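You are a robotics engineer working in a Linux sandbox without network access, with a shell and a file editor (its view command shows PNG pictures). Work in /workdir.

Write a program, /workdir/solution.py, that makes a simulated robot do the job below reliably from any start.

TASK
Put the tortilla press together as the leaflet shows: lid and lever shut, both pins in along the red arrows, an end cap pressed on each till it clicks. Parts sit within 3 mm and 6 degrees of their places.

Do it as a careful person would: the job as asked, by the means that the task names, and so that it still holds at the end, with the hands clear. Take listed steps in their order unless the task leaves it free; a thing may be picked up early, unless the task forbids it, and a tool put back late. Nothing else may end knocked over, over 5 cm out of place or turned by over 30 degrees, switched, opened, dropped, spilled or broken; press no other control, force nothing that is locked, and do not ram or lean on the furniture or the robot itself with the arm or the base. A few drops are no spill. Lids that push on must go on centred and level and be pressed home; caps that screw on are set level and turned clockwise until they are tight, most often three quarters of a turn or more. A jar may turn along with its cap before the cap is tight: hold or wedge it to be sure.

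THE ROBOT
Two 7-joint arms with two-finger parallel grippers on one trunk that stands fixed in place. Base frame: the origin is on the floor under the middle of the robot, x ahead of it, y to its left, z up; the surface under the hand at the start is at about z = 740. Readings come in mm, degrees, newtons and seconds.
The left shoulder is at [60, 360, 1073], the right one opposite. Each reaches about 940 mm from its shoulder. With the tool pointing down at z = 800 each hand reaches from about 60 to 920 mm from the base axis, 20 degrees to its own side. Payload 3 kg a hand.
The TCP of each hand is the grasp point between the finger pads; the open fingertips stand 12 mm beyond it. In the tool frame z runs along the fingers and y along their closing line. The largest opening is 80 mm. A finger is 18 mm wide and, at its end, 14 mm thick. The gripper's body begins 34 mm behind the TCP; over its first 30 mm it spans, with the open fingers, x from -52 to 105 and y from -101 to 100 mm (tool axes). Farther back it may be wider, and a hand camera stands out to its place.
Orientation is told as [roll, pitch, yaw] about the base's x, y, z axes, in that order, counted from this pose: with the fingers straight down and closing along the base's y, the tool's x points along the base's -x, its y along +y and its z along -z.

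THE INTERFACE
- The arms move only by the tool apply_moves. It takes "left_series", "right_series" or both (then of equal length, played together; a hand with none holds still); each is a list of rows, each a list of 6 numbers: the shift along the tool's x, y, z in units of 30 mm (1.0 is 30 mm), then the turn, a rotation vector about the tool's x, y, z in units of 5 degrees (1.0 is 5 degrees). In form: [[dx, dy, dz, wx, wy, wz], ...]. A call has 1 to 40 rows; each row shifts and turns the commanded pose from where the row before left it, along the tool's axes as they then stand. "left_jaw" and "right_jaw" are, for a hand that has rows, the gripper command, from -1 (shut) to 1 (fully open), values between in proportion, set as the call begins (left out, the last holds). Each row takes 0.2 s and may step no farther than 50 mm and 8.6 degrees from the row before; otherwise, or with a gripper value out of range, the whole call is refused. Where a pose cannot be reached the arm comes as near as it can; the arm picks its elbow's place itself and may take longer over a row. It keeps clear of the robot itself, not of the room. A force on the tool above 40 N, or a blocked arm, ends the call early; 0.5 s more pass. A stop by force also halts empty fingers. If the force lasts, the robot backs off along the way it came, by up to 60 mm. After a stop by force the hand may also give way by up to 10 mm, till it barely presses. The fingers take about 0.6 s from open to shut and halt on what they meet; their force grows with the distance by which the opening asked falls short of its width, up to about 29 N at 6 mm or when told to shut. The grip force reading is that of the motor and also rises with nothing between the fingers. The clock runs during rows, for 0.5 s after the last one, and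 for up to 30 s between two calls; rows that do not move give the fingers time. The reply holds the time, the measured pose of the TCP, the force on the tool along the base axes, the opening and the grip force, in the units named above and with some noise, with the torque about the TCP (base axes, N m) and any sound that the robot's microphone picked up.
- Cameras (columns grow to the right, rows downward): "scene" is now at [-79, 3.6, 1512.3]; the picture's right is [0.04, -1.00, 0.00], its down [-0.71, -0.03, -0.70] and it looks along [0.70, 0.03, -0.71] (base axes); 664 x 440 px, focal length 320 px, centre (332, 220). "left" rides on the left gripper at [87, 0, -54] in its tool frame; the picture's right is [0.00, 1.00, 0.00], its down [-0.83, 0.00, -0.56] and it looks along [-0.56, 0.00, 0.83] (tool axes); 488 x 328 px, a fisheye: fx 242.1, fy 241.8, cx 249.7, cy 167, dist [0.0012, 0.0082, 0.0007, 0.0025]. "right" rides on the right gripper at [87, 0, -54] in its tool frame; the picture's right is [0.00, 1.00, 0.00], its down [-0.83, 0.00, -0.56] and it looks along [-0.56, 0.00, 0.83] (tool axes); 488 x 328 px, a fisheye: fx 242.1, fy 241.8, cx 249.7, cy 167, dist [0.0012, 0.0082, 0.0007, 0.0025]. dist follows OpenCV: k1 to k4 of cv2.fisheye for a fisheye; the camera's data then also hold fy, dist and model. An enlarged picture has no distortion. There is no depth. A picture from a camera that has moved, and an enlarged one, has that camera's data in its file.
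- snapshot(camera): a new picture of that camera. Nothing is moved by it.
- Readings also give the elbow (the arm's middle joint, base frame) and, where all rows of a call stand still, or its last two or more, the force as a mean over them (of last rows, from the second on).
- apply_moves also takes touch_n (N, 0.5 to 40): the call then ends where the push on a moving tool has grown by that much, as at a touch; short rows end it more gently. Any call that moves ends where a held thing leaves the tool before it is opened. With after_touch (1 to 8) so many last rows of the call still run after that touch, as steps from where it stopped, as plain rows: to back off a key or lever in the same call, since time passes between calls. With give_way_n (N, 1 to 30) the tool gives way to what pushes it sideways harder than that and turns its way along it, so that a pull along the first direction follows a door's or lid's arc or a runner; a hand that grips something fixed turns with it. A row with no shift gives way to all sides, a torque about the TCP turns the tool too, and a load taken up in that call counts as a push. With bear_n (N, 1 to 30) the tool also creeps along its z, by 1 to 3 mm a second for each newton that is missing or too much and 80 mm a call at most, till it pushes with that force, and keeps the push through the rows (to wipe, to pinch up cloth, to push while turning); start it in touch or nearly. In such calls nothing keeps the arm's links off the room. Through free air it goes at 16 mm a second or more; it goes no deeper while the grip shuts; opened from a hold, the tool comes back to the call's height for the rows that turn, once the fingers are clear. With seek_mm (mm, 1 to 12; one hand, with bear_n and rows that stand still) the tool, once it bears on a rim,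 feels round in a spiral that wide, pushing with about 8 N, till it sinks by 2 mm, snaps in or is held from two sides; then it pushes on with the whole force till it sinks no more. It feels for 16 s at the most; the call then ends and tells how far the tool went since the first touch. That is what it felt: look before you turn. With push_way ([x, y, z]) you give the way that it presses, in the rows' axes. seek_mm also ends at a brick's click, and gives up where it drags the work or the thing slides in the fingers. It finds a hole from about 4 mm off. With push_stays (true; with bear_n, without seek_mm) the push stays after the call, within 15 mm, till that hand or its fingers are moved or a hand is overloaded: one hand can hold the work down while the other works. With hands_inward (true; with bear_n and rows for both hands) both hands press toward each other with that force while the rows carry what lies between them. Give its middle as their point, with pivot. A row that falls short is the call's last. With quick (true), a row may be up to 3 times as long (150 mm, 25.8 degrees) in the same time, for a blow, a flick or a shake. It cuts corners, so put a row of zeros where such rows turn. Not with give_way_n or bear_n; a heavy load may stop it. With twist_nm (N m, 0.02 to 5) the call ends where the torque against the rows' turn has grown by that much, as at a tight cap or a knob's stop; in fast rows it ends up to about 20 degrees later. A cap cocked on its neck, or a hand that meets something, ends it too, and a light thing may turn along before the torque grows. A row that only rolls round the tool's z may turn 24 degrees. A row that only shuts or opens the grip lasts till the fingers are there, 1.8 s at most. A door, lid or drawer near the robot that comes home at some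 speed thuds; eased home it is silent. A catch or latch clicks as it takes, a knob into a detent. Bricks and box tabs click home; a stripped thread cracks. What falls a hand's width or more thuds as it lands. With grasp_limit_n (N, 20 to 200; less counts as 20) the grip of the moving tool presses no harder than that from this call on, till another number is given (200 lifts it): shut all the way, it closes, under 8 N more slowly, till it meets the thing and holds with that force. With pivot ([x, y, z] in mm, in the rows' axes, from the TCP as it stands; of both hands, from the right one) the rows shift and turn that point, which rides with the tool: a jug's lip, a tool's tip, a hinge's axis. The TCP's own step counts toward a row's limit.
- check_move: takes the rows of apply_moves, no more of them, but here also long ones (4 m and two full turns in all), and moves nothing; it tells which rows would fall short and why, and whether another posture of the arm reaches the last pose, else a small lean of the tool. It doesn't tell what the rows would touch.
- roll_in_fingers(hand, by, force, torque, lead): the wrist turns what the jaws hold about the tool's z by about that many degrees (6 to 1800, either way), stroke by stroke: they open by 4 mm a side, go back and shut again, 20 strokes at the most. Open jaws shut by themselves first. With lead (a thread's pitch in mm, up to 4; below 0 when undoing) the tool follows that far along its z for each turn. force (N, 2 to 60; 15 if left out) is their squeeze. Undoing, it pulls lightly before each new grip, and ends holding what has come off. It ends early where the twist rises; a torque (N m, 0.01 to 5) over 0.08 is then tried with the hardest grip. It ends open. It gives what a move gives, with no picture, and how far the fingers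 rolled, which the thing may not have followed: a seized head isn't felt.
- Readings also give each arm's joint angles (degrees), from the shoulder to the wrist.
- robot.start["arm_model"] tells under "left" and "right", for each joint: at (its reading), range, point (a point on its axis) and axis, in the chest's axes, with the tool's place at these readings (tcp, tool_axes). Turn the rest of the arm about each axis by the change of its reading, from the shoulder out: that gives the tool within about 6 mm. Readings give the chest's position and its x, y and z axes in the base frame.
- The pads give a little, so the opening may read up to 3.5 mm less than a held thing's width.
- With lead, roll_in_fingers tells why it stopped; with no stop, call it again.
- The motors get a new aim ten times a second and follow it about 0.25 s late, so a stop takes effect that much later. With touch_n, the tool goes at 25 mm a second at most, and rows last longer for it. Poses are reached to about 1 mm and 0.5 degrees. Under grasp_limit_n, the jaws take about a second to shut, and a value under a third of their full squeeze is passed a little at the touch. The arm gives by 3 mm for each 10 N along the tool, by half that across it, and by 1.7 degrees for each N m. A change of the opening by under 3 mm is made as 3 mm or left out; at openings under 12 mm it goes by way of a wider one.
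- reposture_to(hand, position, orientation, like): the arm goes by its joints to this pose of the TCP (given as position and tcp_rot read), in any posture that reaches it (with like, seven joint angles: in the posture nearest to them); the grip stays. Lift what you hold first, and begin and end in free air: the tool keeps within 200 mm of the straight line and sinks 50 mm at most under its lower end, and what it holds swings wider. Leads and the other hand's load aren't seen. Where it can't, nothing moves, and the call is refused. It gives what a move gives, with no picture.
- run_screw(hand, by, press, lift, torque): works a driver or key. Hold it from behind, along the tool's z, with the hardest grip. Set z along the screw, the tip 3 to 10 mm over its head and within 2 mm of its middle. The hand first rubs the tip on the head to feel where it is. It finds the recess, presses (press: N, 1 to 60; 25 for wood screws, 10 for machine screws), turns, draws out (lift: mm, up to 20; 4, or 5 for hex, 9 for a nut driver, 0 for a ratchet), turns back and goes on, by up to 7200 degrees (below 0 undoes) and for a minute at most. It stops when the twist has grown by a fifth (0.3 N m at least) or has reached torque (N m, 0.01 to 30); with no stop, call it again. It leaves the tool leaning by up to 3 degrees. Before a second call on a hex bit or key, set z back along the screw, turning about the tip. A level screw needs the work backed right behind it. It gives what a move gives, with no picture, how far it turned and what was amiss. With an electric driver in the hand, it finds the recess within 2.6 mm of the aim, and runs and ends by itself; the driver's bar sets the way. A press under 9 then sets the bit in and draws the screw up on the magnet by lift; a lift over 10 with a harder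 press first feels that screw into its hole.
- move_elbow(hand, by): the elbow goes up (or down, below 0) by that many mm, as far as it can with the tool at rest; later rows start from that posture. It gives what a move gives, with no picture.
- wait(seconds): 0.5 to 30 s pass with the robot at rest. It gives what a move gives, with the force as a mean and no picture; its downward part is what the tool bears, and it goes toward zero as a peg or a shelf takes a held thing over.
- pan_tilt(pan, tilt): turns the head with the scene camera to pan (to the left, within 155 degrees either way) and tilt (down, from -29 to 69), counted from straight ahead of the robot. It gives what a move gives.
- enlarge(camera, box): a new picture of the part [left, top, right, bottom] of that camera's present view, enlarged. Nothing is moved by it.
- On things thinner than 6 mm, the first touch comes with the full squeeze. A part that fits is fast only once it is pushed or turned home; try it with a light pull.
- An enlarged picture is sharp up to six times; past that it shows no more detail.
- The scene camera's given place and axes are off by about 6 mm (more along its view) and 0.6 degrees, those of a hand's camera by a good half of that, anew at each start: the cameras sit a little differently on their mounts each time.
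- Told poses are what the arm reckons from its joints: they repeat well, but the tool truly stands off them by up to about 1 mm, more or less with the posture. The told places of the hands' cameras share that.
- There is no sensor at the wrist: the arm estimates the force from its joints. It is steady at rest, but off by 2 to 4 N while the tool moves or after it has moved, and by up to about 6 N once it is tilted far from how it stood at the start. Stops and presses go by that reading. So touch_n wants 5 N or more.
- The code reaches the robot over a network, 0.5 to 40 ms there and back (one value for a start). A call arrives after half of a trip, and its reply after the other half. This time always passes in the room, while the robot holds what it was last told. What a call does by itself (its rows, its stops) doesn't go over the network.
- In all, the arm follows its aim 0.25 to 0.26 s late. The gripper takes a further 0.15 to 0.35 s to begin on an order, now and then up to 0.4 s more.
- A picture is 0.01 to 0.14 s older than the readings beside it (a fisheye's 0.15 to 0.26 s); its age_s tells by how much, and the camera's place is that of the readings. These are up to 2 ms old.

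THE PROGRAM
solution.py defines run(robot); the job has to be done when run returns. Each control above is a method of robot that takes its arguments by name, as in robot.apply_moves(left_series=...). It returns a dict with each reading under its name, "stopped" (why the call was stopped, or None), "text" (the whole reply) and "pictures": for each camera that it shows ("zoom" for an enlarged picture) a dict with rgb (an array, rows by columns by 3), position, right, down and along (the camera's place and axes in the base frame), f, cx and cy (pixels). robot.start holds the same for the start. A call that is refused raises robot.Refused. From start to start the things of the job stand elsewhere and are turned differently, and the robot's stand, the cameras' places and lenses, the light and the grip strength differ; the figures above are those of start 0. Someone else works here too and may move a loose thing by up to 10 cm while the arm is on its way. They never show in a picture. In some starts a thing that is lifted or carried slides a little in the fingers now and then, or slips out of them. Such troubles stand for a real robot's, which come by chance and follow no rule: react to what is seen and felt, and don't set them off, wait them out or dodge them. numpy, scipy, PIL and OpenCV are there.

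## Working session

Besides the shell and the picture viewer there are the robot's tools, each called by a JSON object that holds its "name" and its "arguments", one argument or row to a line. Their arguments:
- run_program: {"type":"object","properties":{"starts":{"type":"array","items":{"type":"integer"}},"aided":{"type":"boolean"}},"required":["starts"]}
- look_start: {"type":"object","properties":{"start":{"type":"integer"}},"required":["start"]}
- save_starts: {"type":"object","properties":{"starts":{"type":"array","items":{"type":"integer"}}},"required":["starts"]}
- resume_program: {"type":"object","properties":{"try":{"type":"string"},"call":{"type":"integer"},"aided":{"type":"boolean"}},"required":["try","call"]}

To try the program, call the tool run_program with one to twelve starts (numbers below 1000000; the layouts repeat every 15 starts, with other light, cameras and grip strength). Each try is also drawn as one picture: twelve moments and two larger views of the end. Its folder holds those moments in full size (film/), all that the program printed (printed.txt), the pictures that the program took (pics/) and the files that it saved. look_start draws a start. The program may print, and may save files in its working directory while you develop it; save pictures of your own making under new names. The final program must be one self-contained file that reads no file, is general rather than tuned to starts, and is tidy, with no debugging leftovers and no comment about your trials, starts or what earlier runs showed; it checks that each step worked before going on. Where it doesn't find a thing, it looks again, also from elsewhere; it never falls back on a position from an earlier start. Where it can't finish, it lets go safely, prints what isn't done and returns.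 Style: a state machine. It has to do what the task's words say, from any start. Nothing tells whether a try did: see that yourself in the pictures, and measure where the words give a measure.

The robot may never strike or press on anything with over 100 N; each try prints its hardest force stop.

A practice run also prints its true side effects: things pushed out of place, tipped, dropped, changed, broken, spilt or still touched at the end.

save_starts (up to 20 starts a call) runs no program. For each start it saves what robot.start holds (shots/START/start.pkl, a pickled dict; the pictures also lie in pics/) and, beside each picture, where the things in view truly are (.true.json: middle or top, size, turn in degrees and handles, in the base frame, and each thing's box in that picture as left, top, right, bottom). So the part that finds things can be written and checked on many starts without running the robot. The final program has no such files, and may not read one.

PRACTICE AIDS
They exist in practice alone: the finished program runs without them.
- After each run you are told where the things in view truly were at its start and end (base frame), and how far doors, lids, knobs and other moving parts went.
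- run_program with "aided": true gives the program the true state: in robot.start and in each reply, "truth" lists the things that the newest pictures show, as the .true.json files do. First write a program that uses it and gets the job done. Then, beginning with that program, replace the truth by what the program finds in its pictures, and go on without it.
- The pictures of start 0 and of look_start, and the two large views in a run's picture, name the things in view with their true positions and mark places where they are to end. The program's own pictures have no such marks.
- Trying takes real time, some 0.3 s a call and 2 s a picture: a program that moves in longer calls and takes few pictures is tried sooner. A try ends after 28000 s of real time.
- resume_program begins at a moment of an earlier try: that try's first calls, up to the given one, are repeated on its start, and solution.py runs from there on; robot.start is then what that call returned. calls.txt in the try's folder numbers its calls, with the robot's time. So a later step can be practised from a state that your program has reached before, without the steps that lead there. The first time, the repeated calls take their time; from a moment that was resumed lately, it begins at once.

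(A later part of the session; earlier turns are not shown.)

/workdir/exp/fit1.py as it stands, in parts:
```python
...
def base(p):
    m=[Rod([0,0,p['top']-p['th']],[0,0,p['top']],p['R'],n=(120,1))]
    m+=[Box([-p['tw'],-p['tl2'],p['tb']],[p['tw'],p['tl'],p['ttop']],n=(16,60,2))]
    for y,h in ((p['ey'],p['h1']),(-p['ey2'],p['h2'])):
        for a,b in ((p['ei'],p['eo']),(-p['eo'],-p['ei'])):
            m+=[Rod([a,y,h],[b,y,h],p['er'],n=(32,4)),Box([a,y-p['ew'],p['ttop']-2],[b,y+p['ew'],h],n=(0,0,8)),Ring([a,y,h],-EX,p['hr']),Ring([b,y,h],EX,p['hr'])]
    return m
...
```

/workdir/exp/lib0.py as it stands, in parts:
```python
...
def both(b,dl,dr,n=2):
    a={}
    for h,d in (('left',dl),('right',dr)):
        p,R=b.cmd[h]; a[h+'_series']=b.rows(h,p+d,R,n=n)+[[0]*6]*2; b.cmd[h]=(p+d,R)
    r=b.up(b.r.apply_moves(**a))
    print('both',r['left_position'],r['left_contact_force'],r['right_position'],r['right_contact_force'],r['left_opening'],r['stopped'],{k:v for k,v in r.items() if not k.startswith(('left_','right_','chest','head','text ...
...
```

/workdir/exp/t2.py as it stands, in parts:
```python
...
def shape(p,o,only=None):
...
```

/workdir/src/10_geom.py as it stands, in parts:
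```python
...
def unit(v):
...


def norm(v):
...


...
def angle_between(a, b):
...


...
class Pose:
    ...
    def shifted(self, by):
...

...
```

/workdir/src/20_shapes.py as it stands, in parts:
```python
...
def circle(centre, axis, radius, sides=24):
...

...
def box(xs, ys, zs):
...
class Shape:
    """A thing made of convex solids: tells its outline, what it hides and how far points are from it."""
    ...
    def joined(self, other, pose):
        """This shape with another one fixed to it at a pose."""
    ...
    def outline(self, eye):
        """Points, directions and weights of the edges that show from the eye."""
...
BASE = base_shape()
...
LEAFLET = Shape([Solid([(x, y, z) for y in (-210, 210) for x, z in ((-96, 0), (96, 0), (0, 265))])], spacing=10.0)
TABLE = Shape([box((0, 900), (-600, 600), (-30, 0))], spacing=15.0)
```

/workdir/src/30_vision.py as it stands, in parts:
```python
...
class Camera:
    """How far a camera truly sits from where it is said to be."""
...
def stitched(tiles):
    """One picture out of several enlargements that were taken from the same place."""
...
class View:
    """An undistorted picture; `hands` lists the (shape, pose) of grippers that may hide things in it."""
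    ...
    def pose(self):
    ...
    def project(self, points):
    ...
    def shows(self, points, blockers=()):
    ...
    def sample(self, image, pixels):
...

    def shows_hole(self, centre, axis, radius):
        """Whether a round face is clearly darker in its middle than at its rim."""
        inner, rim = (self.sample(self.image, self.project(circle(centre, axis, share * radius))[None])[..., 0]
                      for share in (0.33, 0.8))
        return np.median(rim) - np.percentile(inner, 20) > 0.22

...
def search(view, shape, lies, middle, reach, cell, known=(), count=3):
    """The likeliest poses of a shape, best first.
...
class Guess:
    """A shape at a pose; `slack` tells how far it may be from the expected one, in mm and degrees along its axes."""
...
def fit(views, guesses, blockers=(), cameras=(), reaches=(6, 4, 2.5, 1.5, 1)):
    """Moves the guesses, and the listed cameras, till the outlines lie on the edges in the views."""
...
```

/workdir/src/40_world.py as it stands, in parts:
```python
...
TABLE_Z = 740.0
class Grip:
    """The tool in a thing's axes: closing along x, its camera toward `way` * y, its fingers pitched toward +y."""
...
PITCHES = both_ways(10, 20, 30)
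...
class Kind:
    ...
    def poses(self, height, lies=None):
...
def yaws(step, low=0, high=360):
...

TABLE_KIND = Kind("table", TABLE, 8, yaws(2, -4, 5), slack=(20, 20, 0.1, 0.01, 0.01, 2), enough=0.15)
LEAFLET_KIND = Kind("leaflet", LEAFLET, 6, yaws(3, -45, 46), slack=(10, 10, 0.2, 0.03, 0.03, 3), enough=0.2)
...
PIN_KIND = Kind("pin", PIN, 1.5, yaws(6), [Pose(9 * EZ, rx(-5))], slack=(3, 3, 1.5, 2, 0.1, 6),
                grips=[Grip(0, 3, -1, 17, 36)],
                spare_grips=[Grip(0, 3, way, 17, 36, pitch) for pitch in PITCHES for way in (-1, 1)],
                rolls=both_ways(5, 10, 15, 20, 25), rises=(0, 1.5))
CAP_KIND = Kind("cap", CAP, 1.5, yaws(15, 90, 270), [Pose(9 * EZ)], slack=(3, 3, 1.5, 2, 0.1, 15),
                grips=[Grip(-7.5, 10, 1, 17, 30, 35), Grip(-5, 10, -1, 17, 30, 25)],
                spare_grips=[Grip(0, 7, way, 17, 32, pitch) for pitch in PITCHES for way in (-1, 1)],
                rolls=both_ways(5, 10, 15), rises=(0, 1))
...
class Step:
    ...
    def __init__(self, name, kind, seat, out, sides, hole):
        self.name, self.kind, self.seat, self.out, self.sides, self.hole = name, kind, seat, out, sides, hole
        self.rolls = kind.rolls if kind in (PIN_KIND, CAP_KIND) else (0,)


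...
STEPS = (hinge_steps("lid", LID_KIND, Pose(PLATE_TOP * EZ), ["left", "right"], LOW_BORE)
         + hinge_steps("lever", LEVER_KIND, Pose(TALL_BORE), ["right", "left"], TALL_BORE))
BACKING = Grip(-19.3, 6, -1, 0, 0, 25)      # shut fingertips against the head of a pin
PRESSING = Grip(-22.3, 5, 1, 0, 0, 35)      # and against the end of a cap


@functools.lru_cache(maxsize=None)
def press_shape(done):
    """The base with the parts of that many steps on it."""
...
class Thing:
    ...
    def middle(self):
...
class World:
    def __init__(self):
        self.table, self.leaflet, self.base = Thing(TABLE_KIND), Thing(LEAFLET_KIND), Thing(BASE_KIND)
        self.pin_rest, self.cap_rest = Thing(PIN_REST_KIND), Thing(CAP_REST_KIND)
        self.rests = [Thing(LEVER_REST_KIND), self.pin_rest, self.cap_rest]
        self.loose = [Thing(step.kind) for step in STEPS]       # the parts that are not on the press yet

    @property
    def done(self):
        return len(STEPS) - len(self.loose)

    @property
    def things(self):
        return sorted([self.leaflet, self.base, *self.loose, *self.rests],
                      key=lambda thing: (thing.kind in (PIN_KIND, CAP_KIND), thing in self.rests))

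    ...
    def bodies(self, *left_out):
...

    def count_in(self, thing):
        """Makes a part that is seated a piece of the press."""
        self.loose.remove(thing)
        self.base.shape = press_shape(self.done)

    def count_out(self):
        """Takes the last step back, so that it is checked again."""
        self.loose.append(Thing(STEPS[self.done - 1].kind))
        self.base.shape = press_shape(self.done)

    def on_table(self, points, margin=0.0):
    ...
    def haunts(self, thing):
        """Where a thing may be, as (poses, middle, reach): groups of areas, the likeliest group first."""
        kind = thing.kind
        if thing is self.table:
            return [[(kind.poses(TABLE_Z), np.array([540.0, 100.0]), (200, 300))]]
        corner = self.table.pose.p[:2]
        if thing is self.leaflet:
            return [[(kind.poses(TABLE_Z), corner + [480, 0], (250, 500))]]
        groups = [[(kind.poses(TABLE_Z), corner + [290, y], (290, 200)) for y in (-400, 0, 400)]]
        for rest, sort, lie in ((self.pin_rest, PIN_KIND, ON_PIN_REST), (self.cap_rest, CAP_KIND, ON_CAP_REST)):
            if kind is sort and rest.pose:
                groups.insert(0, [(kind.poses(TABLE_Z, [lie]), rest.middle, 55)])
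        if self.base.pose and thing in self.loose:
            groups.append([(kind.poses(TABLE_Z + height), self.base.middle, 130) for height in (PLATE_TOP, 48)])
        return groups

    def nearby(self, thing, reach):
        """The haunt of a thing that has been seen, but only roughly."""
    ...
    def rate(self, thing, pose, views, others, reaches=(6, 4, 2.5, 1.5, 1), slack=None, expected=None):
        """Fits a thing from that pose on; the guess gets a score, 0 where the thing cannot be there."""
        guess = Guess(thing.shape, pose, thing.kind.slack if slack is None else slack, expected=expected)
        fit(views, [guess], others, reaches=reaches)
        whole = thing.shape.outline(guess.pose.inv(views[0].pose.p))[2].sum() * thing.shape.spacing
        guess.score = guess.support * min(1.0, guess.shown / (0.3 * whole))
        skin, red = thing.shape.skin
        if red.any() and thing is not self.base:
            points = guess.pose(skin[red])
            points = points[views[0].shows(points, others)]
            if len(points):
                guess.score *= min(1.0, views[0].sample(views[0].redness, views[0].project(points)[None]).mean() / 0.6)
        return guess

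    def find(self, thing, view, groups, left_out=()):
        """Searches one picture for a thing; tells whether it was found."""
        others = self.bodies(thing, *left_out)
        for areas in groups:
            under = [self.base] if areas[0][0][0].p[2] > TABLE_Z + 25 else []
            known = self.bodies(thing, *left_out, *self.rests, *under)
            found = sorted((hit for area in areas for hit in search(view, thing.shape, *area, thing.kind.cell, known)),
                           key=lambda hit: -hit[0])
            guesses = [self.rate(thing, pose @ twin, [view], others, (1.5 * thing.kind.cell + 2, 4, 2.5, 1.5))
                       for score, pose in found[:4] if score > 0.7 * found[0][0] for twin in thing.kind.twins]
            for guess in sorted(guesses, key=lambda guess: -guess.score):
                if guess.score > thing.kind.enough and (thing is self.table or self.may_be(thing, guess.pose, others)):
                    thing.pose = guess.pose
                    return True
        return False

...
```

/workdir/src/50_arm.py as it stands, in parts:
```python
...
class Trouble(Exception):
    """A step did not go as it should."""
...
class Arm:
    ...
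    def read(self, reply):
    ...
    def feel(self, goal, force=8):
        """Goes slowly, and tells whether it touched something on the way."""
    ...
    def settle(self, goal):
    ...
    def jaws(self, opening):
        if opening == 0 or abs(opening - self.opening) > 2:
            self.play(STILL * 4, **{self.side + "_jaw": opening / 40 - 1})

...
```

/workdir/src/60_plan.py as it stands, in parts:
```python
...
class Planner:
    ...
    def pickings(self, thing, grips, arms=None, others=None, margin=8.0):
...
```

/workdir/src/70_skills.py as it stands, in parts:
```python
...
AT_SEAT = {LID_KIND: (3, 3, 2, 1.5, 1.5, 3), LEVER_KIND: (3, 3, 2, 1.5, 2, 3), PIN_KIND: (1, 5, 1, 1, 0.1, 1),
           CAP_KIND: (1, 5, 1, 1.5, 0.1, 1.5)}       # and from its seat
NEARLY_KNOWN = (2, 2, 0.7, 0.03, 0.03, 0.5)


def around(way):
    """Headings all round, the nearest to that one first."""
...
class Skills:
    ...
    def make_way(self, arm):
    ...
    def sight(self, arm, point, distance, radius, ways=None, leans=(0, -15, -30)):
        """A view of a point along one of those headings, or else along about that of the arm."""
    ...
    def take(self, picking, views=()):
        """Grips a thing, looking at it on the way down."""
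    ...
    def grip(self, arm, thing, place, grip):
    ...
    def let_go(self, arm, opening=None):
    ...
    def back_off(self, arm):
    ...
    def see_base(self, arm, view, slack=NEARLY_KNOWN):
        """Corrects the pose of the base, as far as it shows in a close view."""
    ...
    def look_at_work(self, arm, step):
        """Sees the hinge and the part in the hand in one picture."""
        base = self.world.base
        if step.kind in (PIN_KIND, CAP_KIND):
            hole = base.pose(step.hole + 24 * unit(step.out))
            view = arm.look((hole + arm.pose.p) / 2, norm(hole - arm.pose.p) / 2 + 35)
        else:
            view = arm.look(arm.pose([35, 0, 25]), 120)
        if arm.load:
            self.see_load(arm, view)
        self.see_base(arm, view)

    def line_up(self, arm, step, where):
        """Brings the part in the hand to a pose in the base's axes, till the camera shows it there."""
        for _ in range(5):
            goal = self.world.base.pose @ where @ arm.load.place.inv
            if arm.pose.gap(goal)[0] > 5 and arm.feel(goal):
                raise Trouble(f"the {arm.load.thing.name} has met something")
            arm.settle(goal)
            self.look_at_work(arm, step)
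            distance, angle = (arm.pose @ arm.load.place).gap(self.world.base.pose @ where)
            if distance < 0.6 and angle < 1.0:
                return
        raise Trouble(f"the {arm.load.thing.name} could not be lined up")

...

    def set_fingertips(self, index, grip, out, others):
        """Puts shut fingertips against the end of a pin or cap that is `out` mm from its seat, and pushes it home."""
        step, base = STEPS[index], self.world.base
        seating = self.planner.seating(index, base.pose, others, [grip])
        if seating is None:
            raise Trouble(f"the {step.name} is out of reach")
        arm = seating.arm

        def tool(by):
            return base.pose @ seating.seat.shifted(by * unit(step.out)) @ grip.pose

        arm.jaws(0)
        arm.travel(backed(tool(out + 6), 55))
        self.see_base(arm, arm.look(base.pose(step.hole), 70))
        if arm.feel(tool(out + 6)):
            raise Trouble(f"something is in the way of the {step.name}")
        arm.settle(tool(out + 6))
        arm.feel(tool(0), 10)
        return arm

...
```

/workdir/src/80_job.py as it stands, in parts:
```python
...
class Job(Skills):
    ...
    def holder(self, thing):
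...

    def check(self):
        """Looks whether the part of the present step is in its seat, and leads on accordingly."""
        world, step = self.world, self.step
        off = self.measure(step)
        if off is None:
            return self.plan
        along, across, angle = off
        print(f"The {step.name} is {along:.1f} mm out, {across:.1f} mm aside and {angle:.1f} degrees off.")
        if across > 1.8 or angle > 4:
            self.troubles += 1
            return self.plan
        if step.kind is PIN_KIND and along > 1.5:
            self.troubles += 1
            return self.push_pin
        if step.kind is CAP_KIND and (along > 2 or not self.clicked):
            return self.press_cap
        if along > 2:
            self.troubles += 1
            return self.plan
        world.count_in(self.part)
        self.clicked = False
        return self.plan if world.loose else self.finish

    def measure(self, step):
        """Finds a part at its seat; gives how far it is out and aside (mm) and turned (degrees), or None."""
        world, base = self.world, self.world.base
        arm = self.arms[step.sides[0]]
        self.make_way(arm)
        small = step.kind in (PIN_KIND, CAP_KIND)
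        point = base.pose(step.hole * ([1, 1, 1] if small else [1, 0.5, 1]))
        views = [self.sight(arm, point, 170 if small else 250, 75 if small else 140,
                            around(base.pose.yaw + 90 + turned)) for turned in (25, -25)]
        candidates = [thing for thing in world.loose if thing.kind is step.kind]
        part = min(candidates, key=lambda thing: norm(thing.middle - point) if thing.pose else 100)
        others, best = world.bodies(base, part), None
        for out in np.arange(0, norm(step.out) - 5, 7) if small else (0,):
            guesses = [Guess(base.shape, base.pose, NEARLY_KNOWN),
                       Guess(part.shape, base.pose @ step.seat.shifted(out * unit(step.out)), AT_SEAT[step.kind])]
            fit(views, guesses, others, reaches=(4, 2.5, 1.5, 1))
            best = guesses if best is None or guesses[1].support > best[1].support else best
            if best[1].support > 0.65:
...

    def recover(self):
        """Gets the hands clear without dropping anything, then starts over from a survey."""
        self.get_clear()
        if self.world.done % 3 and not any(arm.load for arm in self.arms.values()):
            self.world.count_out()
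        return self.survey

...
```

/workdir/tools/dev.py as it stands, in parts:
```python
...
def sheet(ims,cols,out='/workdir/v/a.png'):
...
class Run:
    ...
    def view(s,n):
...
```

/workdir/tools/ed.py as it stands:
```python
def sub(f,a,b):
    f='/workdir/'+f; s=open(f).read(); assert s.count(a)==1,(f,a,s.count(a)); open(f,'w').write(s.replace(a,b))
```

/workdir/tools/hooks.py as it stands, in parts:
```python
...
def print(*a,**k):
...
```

```bash
cd /workdir && python3 - <<'E'
import sys; sys.path.insert(0,'tools')
from ed import sub
sub('src/20_shapes.py','''TABLE = Shape([box((0, 900), (-600, 600), (-30, 0))], spacing=15.0)''','''TABLE = Shape([box((0, 1), (-600, 600), (-30, 0))], [(y * EY, y * EY + 500 * EX, EZ) for y in (-600, 600)], spacing=15.0)''')
sub('src/40_world.py','''        self.loose = [Thing(step.kind) for step in STEPS]       # the parts that are not on the press yet

    @property
    def done(self):
        return len(STEPS) - len(self.loose)
''','''        self.loose = [Thing(step.kind) for step in STEPS]       # the parts that are not on the press yet
        self.seats = []                                         # and the poses of the others, in the base's axes

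    @property
    def done(self):
        return len(self.seats)
''')
sub('src/40_world.py','''[self.leaflet, self.base, *self.loose''','''[self.base, self.leaflet, *self.loose''')
sub('src/40_world.py','''    def count_in(self, thing):
        """Makes a part that is seated a piece of the press."""
        self.loose.remove(thing)
        self.base.shape = press_shape(self.done)

    def count_out(self):
        """Takes the last step back, so that it is checked again."""
        self.loose.append(Thing(STEPS[self.done - 1].kind))
        self.base.shape = press_shape(self.done)
''','''    def set_seats(self, seats):
        self.seats, self.base.shape = seats, BASE
        for step, seat in zip(STEPS, seats):
            self.base.shape = self.base.shape.joined(step.kind.shape, seat)

    def count_in(self, thing):
        """Makes a part that is seated a piece of the press."""
        self.loose.remove(thing)
        self.set_seats([*self.seats, self.base.pose.inv @ thing.pose])

    def count_out(self):
        """Takes the last step back, so that it is checked again."""
        self.loose.append(Thing(STEPS[self.done - 1].kind))
        self.loose[-1].pose = self.base.pose @ self.seats[-1]
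        self.set_seats(self.seats[:-1])
''')
sub('src/40_world.py','''        fit(views, [guess], others, reaches=reaches)
        whole = thing.shape.outline(guess.pose.inv(views[0].pose.p))[2].sum() * thing.shape.spacing
        guess.score = guess.support * min(1.0, guess.shown / (0.3 * whole))
        skin, red = thing.shape.skin
        if red.any() and thing is not self.base:
            points = guess.pose(skin[red])
            points = points[views[0].shows(points, others)]
            if len(points):
                guess.score *= min(1.0, views[0].sample(views[0].redness, views[0].project(points)[None]).mean() / 0.6)
        return guess
''','''        fit(views, [guess], others, reaches=reaches)
        whole = thing.shape.outline(guess.pose.inv(views[0].pose.p))[2].sum() * thing.shape.spacing
        guess.score = guess.support * min(1.0, guess.shown / (0.3 * whole))
        if thing is not self.base:
            guess.score *= views[0].colour_fit(thing.shape, guess.pose, others)
        return guess
''')
sub('src/40_world.py','''        if thing is self.table:
            return [[(kind.poses(TABLE_Z), np.array([540.0, 100.0]), (200, 300))]]''','''        if thing is self.table:
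            return self.nearby(thing, 30) if thing.pose else [[(kind.poses(TABLE_Z), np.array([570, 100]), (170, 300))]]''')
sub('src/30_vision.py','''    def shows_hole(self''','''    def colour_fit(self, shape, pose, blockers):
        """How far (0 to 1) the picture is red where a shape is."""
        skin, red = shape.skin
        points = pose(skin[red])
        points = points[self.shows(points, blockers)]
        return min(1.0, self.sample(self.redness, self.project(points)[None]).mean() / 0.6) if len(points) else 1.0

    def shows_hole(self''')
sub('src/50_arm.py','''opening / 40 - 1})''','''min(opening / 40 - 1, 1.0)})''')
E
cat > exp/t4.py <<'E'
exec(open('/workdir/tools/dev.py').read())
np.set_printoptions(precision=2,suppress=True,linewidth=170)
vs=[]
for s in range(15):
    D=pickle.load(open('data/e7_%d.pkl'%s,'rb')); E=D['log']
    vs.append((s,View(stitched([z for z in E if z['tag']=='survey']),Camera(6,.6))))
r=Run('016_start1'); vs+=[(n,r.view(n)) for n in (1,15)]
for s,v in vs:
    W=World(); th=W.table; area=W.haunts(th)[0][0]
    hits=search(v,TABLE,*area,8); o=''
    for sc,p in hits:
        g=W.rate(th,p,[v],[],(14,4,2.5,1.5)); o+=' | %.2f %.2f %s %.1f'%(sc,g.score,g.pose.p[:2].round(),g.pose.yaw)
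    print(s,o)
E
python3 exp/t4.py
```

```text
0  | 0.75 0.48 [521.  93.] -0.2 | 0.49 0.37 [522. 277.] -0.2 | 0.49 0.24 [699.  91.] 0.3
1  | 0.82 0.58 [567.  78.] 0.2 | 0.55 0.53 [567. 296.] 0.2 | 0.49 0.49 [568. -79.] 0.2
2  | 0.61 0.55 [503. 162.] 0.2 | 0.50 0.47 [502. 341.] 0.2 | 0.42 0.28 [693. 163.] -0.0
3  | 0.79 0.56 [517.  62.] 0.3 | 0.56 0.20 [694.  62.] 1.0 | 0.47 0.42 [516. 224.] 0.3
4  | 0.56 0.35 [514.  59.] -0.0 | 0.40 0.29 [514. 391.] -0.1 | 0.36 0.21 [514. 222.] 0.1
5  | 0.66 0.43 [520.  71.] -0.3 | 0.51 0.39 [521. 297.] -0.3 | 0.40 0.36 [518. -89.] -0.1
6  | 0.76 0.47 [620.  85.] 0.0 | 0.47 0.39 [620. 257.] -0.1 | 0.44 0.39 [620. -72.] 0.0
7  | 0.70 0.30 [518.  98.] -1.6 | 0.45 0.28 [523. 278.] -1.9 | 0.45 0.40 [ 506. -137.] -0.3
8  | 0.74 0.64 [515.  77.] -0.0 | 0.52 0.47 [516. 269.] -0.1 | 0.47 0.34 [685.  76.] 0.1
9  | 0.56 0.23 [508.  53.] 2.0 | 0.44 0.25 [666.  50.] 0.5 | 0.40 0.35 [491. 340.] -0.2
10  | 0.80 0.58 [550.  91.] 0.3 | 0.55 0.53 [549. 262.] 0.2 | 0.49 0.49 [551. -68.] 0.3
11  | 0.77 0.58 [523. 141.] 0.2 | 0.49 0.43 [523. 325.] 0.2 | 0.49 0.31 [697. 141.] 0.6
12  | 0.75 0.50 [553.  18.] 0.3 | 0.49 0.39 [552. 250.] 0.3 | 0.46 0.25 [716.  20.] -0.4
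13  | 0.61 0.33 [509. 158.] -0.9 | 0.45 0.25 [512. 332.] -1.0 | 0.41 0.26 [671. 155.] 0.4
14  | 0.67 0.72 [511. 163.] -0.4 | 0.50 0.52 [510.   2.] -0.4 | 0.50 0.22 [700. 177.] -2.5
1  | 0.83 0.65 [561.  78.] 0.2 | 0.55 0.46 [561. -87.] 0.2 | 0.55 0.50 [561. 282.] 0.2
15  | 0.84 0.65 [561.  78.] 0.2 | 0.56 0.44 [561. -87.] 0.2 | 0.56 0.51 [561. 276.] 0.1
```

```bash
cd /workdir && cat > exp/t4.py <<'E'
exec(open('/workdir/tools/dev.py').read())
np.set_printoptions(precision=2,suppress=True,linewidth=170)
ims=[]
for s in (7,9,13,4):
    D=pickle.load(open('data/e7_%d.pkl'%s,'rb')); E=D['log']
    v=View(stitched([z for z in E if z['tag']=='survey']),Camera(6,.6))
    W=World(); th=W.table; area=W.haunts(th)[0][0]
    hits=search(v,TABLE,*area,8); g=W.rate(th,hits[0][1],[v],[],(14,4,2.5,1.5)); print(hits[0],g.pose)
    im=v.rgb.copy(); P,_,w=TABLE.outline(g.pose.inv(v.pose.p))
    for u in v.project(g.pose(P)): cv2.circle(im,(int(u[0]),int(u[1])),3,(0,255,0),-1)
    ims.append(cv2.resize(im,None,fx=.36,fy=.36,interpolation=cv2.INTER_AREA))
sheet(ims,2)
E
python3 exp/t4.py
```

```text
(0.7016192078590393, (522.0, 100.0, 740.0 | 0.0, 0.0, -2.0)) (517.9, 98.2, 740.0 | 0.0, 0.0, -1.6)
(0.5594653487205505, (506.0, 52.0, 740.0 | 0.0, 0.0, 2.0)) (508.4, 52.9, 740.0 | -0.0, -0.0, 2.0)
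(0.6136676669120789, (514.0, 156.0, 740.0 | 0.0, 0.0, 0.0)) (509.0, 158.2, 740.0 | 0.0, 0.0, -0.9)
(0.5603047013282776, (514.0, 60.0, 740.0 | 0.0, 0.0, 0.0)) (513.7, 59.3, 740.0 | 0.0, 0.0, -0.0)
```

View /workdir/v/a.png

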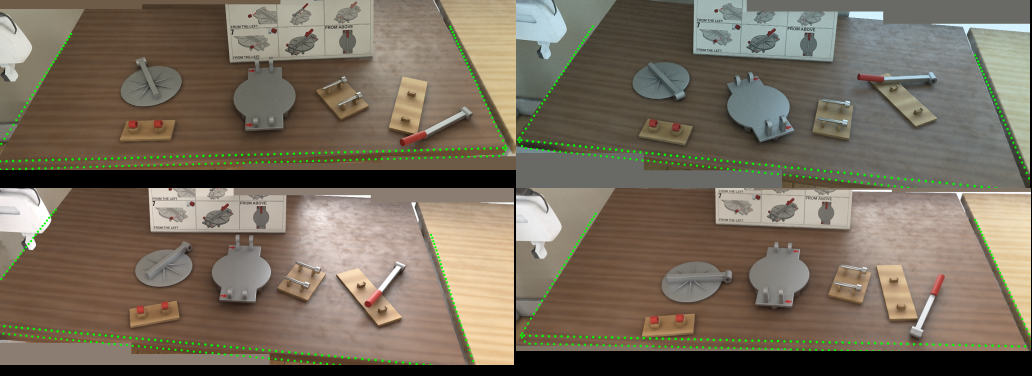

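```bash
cd /workdir && python3 - <<'E'
import sys; sys.path.insert(0,'tools')
from ed import sub
sub('src/40_world.py','yaws(2, -4, 5), slack=(20, 20, 0.1, 0.01, 0.01, 2)','yaws(1, -1, 2), slack=(20, 20, 0.1, 0.01, 0.01, 0.5)')
sub('src/40_world.py','''            guesses = [self.rate(thing, pose @ twin, [view], others, (1.5 * thing.kind.cell + 2, 4, 2.5, 1.5))
                       for score, pose in found[:4] if score > 0.7 * found[0][0] for twin in thing.kind.twins]
            for guess in sorted(guesses, key=lambda guess: -guess.score):
''','''            rated = [(score, self.rate(thing, pose @ twin, [view], others, (1.5 * thing.kind.cell + 2, 4, 2.5, 1.5)))
                     for score, pose in found[:4] if score > 0.7 * found[0][0] for twin in thing.kind.twins]
            for _, guess in sorted(rated, key=lambda pair: -pair[0] - pair[1].score):
''')
sub('src/40_world.py','''        self.rolls = kind.rolls if kind in (PIN_KIND, CAP_KIND) else (0,)
''','''        self.small = kind in (PIN_KIND, CAP_KIND)
        self.rolls = kind.rolls if self.small else (0,)

    def offsets(self, seen):
        """How far a part at that pose in the base's axes is out and aside (mm) and turned (degrees), at the hinge."""
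        point = self.seat.p if self.small else self.hole
        off = seen(self.seat.inv(point)) - point
        out = off @ unit(self.out)
        angle = angle_between(seen.R[:, 1], self.seat.R[:, 1]) if self.small else self.seat.gap(seen)[1]
        return out, norm(off - out * unit(self.out)), angle
''')
sub('src/40_world.py','''PRESSING = Grip(-22.3, 5, 1, 0, 0, 35)      # and against the end of a cap
''','''PRESSING = Grip(-22.3, 5, 1, 0, 0, 35)      # and against the end of a cap
CENTRING = [Grip(0, 55, way, 14, 34, pitch) for pitch in PITCHES for way in (1, -1)]      # on lid and lever at once
''')
sub('src/70_skills.py','''NEARLY_KNOWN = (2, 2, 0.7, 0.03, 0.03, 0.5)
''','''NEARLY_KNOWN = (2, 2, 0.7, 0.03, 0.03, 0.5)
KNOWN_LENGTHWISE = (2, 0.03, 0.03, 0.03, 0.03, 0.2)
''')
sub('src/70_skills.py','''        if step.kind in (PIN_KIND, CAP_KIND):
            hole''','''        if step.small:
            hole''')
sub('src/70_skills.py','''        self.see_base(arm, view)

''','''        self.see_base(arm, view, NEARLY_KNOWN if step.small else KNOWN_LENGTHWISE)

''')
sub('src/70_skills.py','''        for _ in range(5):
            goal = self.world.base.pose @ where @ arm.load.place.inv
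            if arm.pose.gap(goal)[0] > 5 and arm.feel(goal):
                raise Trouble(f"the {arm.load.thing.name} has met something")
            arm.settle(goal)
            self.look_at_work(arm, step)
            distance, angle = (arm.pose @ arm.load.place).gap(self.world.base.pose @ where)
            if distance < 0.6 and angle < 1.0:
                return
        raise''','''        near = False
        for _ in range(6):
            goal = self.world.base.pose @ where @ arm.load.place.inv
            if arm.pose.gap(goal)[0] > 5 and arm.feel(goal):
                raise Trouble(f"the {arm.load.thing.name} has met something")
            arm.settle(goal)
            if near:
                return
            self.look_at_work(arm, step)
            distance, angle = (arm.pose @ arm.load.place).gap(self.world.base.pose @ where)
            near = distance < 1.3 and angle < 2.5
        raise''')
sub('src/70_skills.py','''    def set_fingertips(self''','''    def view_press(self, step):
        """Two views of the press from about where a step is done, or of the whole press if there is no step."""
        base, arm = self.world.base, self.arms[step.sides[0] if step else "left"]
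        self.make_way(arm)
        point = base.pose(step.hole * [1, 0.9 if step.small else 0.6, 1] if step else 50 * EZ)
        distance, radius = (270, 150) if step is None else (190, 95) if step.small else (230, 130)
        return [self.sight(arm, point, distance, radius, around(base.pose.yaw + 90 + turned)) for turned in (35, -35)]

    def fit_press(self, views, more=(), left_out=()):
        """Fits the base, each part on it and some more guesses, all as things of their own."""
        world, base = self.world, self.world.base
        guesses = [Guess(BASE, base.pose, NEARLY_KNOWN)]
        guesses += [Guess(step.kind.shape, base.pose @ seat, AT_SEAT[step.kind]) for step, seat in zip(STEPS, world.seats)]
        fit(views, [*guesses, *more], world.bodies(base, *left_out), reaches=(4, 2.5, 1.5, 1))
        if guesses[0].support < 0.4:
            raise Trouble("the base is not where it was seen")
        base.pose = guesses[0].pose
        world.set_seats([base.pose.inv @ guess.pose if guess.support > 0.5 and guess.shown > 100 else seat
                         for guess, seat in zip(guesses[1:], world.seats)])

    def find_seated(self, step, part, views):
        """Tells whether a part shows at or near its seat, and gives it that pose."""
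        world, best = self.world, None
        for out in np.arange(0, norm(step.out) - 5, 7) if step.small else (0,):
            guess = Guess(part.shape, world.base.pose @ step.seat.shifted(out * unit(step.out)), AT_SEAT[step.kind])
            self.fit_press(views, [guess], [part])
            guess.score = guess.support * views[0].colour_fit(part.shape, guess.pose, world.bodies(part))
            best = guess if best is None or guess.score > best.score else best
            if best.score > 0.65:
                break
        there = best.score > 0.55 and step.offsets(world.base.pose.inv @ best.pose)[0] > -2.5
        if there:
            part.pose = best.pose
        return there

    def set_fingertips(self''')
s=open('src/80_job.py').read()
a=s.index('    def check(self):'); b=s.index('    def recover(self):')
s=s[:a]+'''    def check(self):
        """Looks which parts of the present hinge are in their seats, and leads on accordingly."""
        world = self.world
        views = self.view_press(self.step)
        self.checked = True
        while world.done % 3:
            world.count_out()
        while self.unaccounted():
            step, self.part = self.step, self.unaccounted()
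            if not self.find_seated(step, self.part, views):
                return self.mislaid
            out, aside, angle = step.offsets(world.base.pose.inv @ self.part.pose)
            if step.kind is PIN_KIND and out > 1.5 and aside < 2.2:
                return self.again(self.push_pin)
            if step.kind is CAP_KIND and (out > 2 or not self.clicked) and aside < 3:
                return self.again(self.press_cap)
            if out > 2 or aside > 2.2 or angle > 4.5:
                print(f"The {step.name} is {out:.1f} mm out, {aside:.1f} mm aside and {angle:.1f} degrees off.")
                return self.again(self.plan)
            world.count_in(self.part)
            if world.done % 3 == 0:
                self.clicked = self.checked = False
                break
        return self.plan if world.loose else self.centre

    def unaccounted(self):
        """A part for the present step that is at its seat or has not been found, if there is one."""
        seat = self.world.base.pose @ self.step.seat
        parts = [part for part in self.world.loose if part.kind is self.step.kind and not self.holder(part)]
        near = [part for part in parts if part.pose and norm(part.middle - seat(part.shape.middle)) < 60]
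        return next(iter(near or [part for part in parts if part.pose is None]), None)

    def mislaid(self):
        """A part is not in its seat: it has to be searched for if it was believed to be there."""
        if self.part.pose and self.fitted:
            raise Trouble(f"the {self.step.name} is not in its seat")
        return self.plan

    def again(self, state):
        """Counts a step that has to be repeated."""
        self.repeats += 1
        if self.repeats % 4 == 0:
            raise Trouble(f"the {self.step.name} does not come right")
        return state

    def centre(self):
        """Centres lid and lever, which have play on their pins, by shutting the fingers on both."""
        world, base, aim = self.world, self.world.base, 0.0
        for attempt in range(4):
            self.fit_press(self.view_press(None))
            askew = [(seat @ step.seat.inv)(55 * EZ)[0] for step, seat in zip(STEPS, world.seats) if not step.small]
            print("The lid lies %.1f mm and the lever %.1f mm off the middle." % tuple(askew))
            picking = next(self.planner.pickings(base, CENTRING), None)
            if max(np.abs(askew)) < 1.4 or attempt == 3 or picking is None:
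                return self.finish
            aim -= np.mean(askew) if attempt else 0
            picking.grip = picking.grip.moved(aim * EX)
            self.take(picking)
            self.let_go(picking.arm)
            self.back_off(picking.arm)

'''+s[b:]
open('src/80_job.py','w').write(s)
E
grep -n "troubles\|count_out" src/80_job.py
```

```text
17:        self.troubles = 0
30:                self.troubles += 1
33:                state = self.recover if self.troubles <= MOST_TROUBLES else self.give_up
99:        return self.check if self.troubles else self.plan
121:        self.troubles += again
131:            world.count_out()
184:        self.troubles += 1
257:        self.troubles += 1
271:            world.count_out()
330:            self.world.count_out()
```

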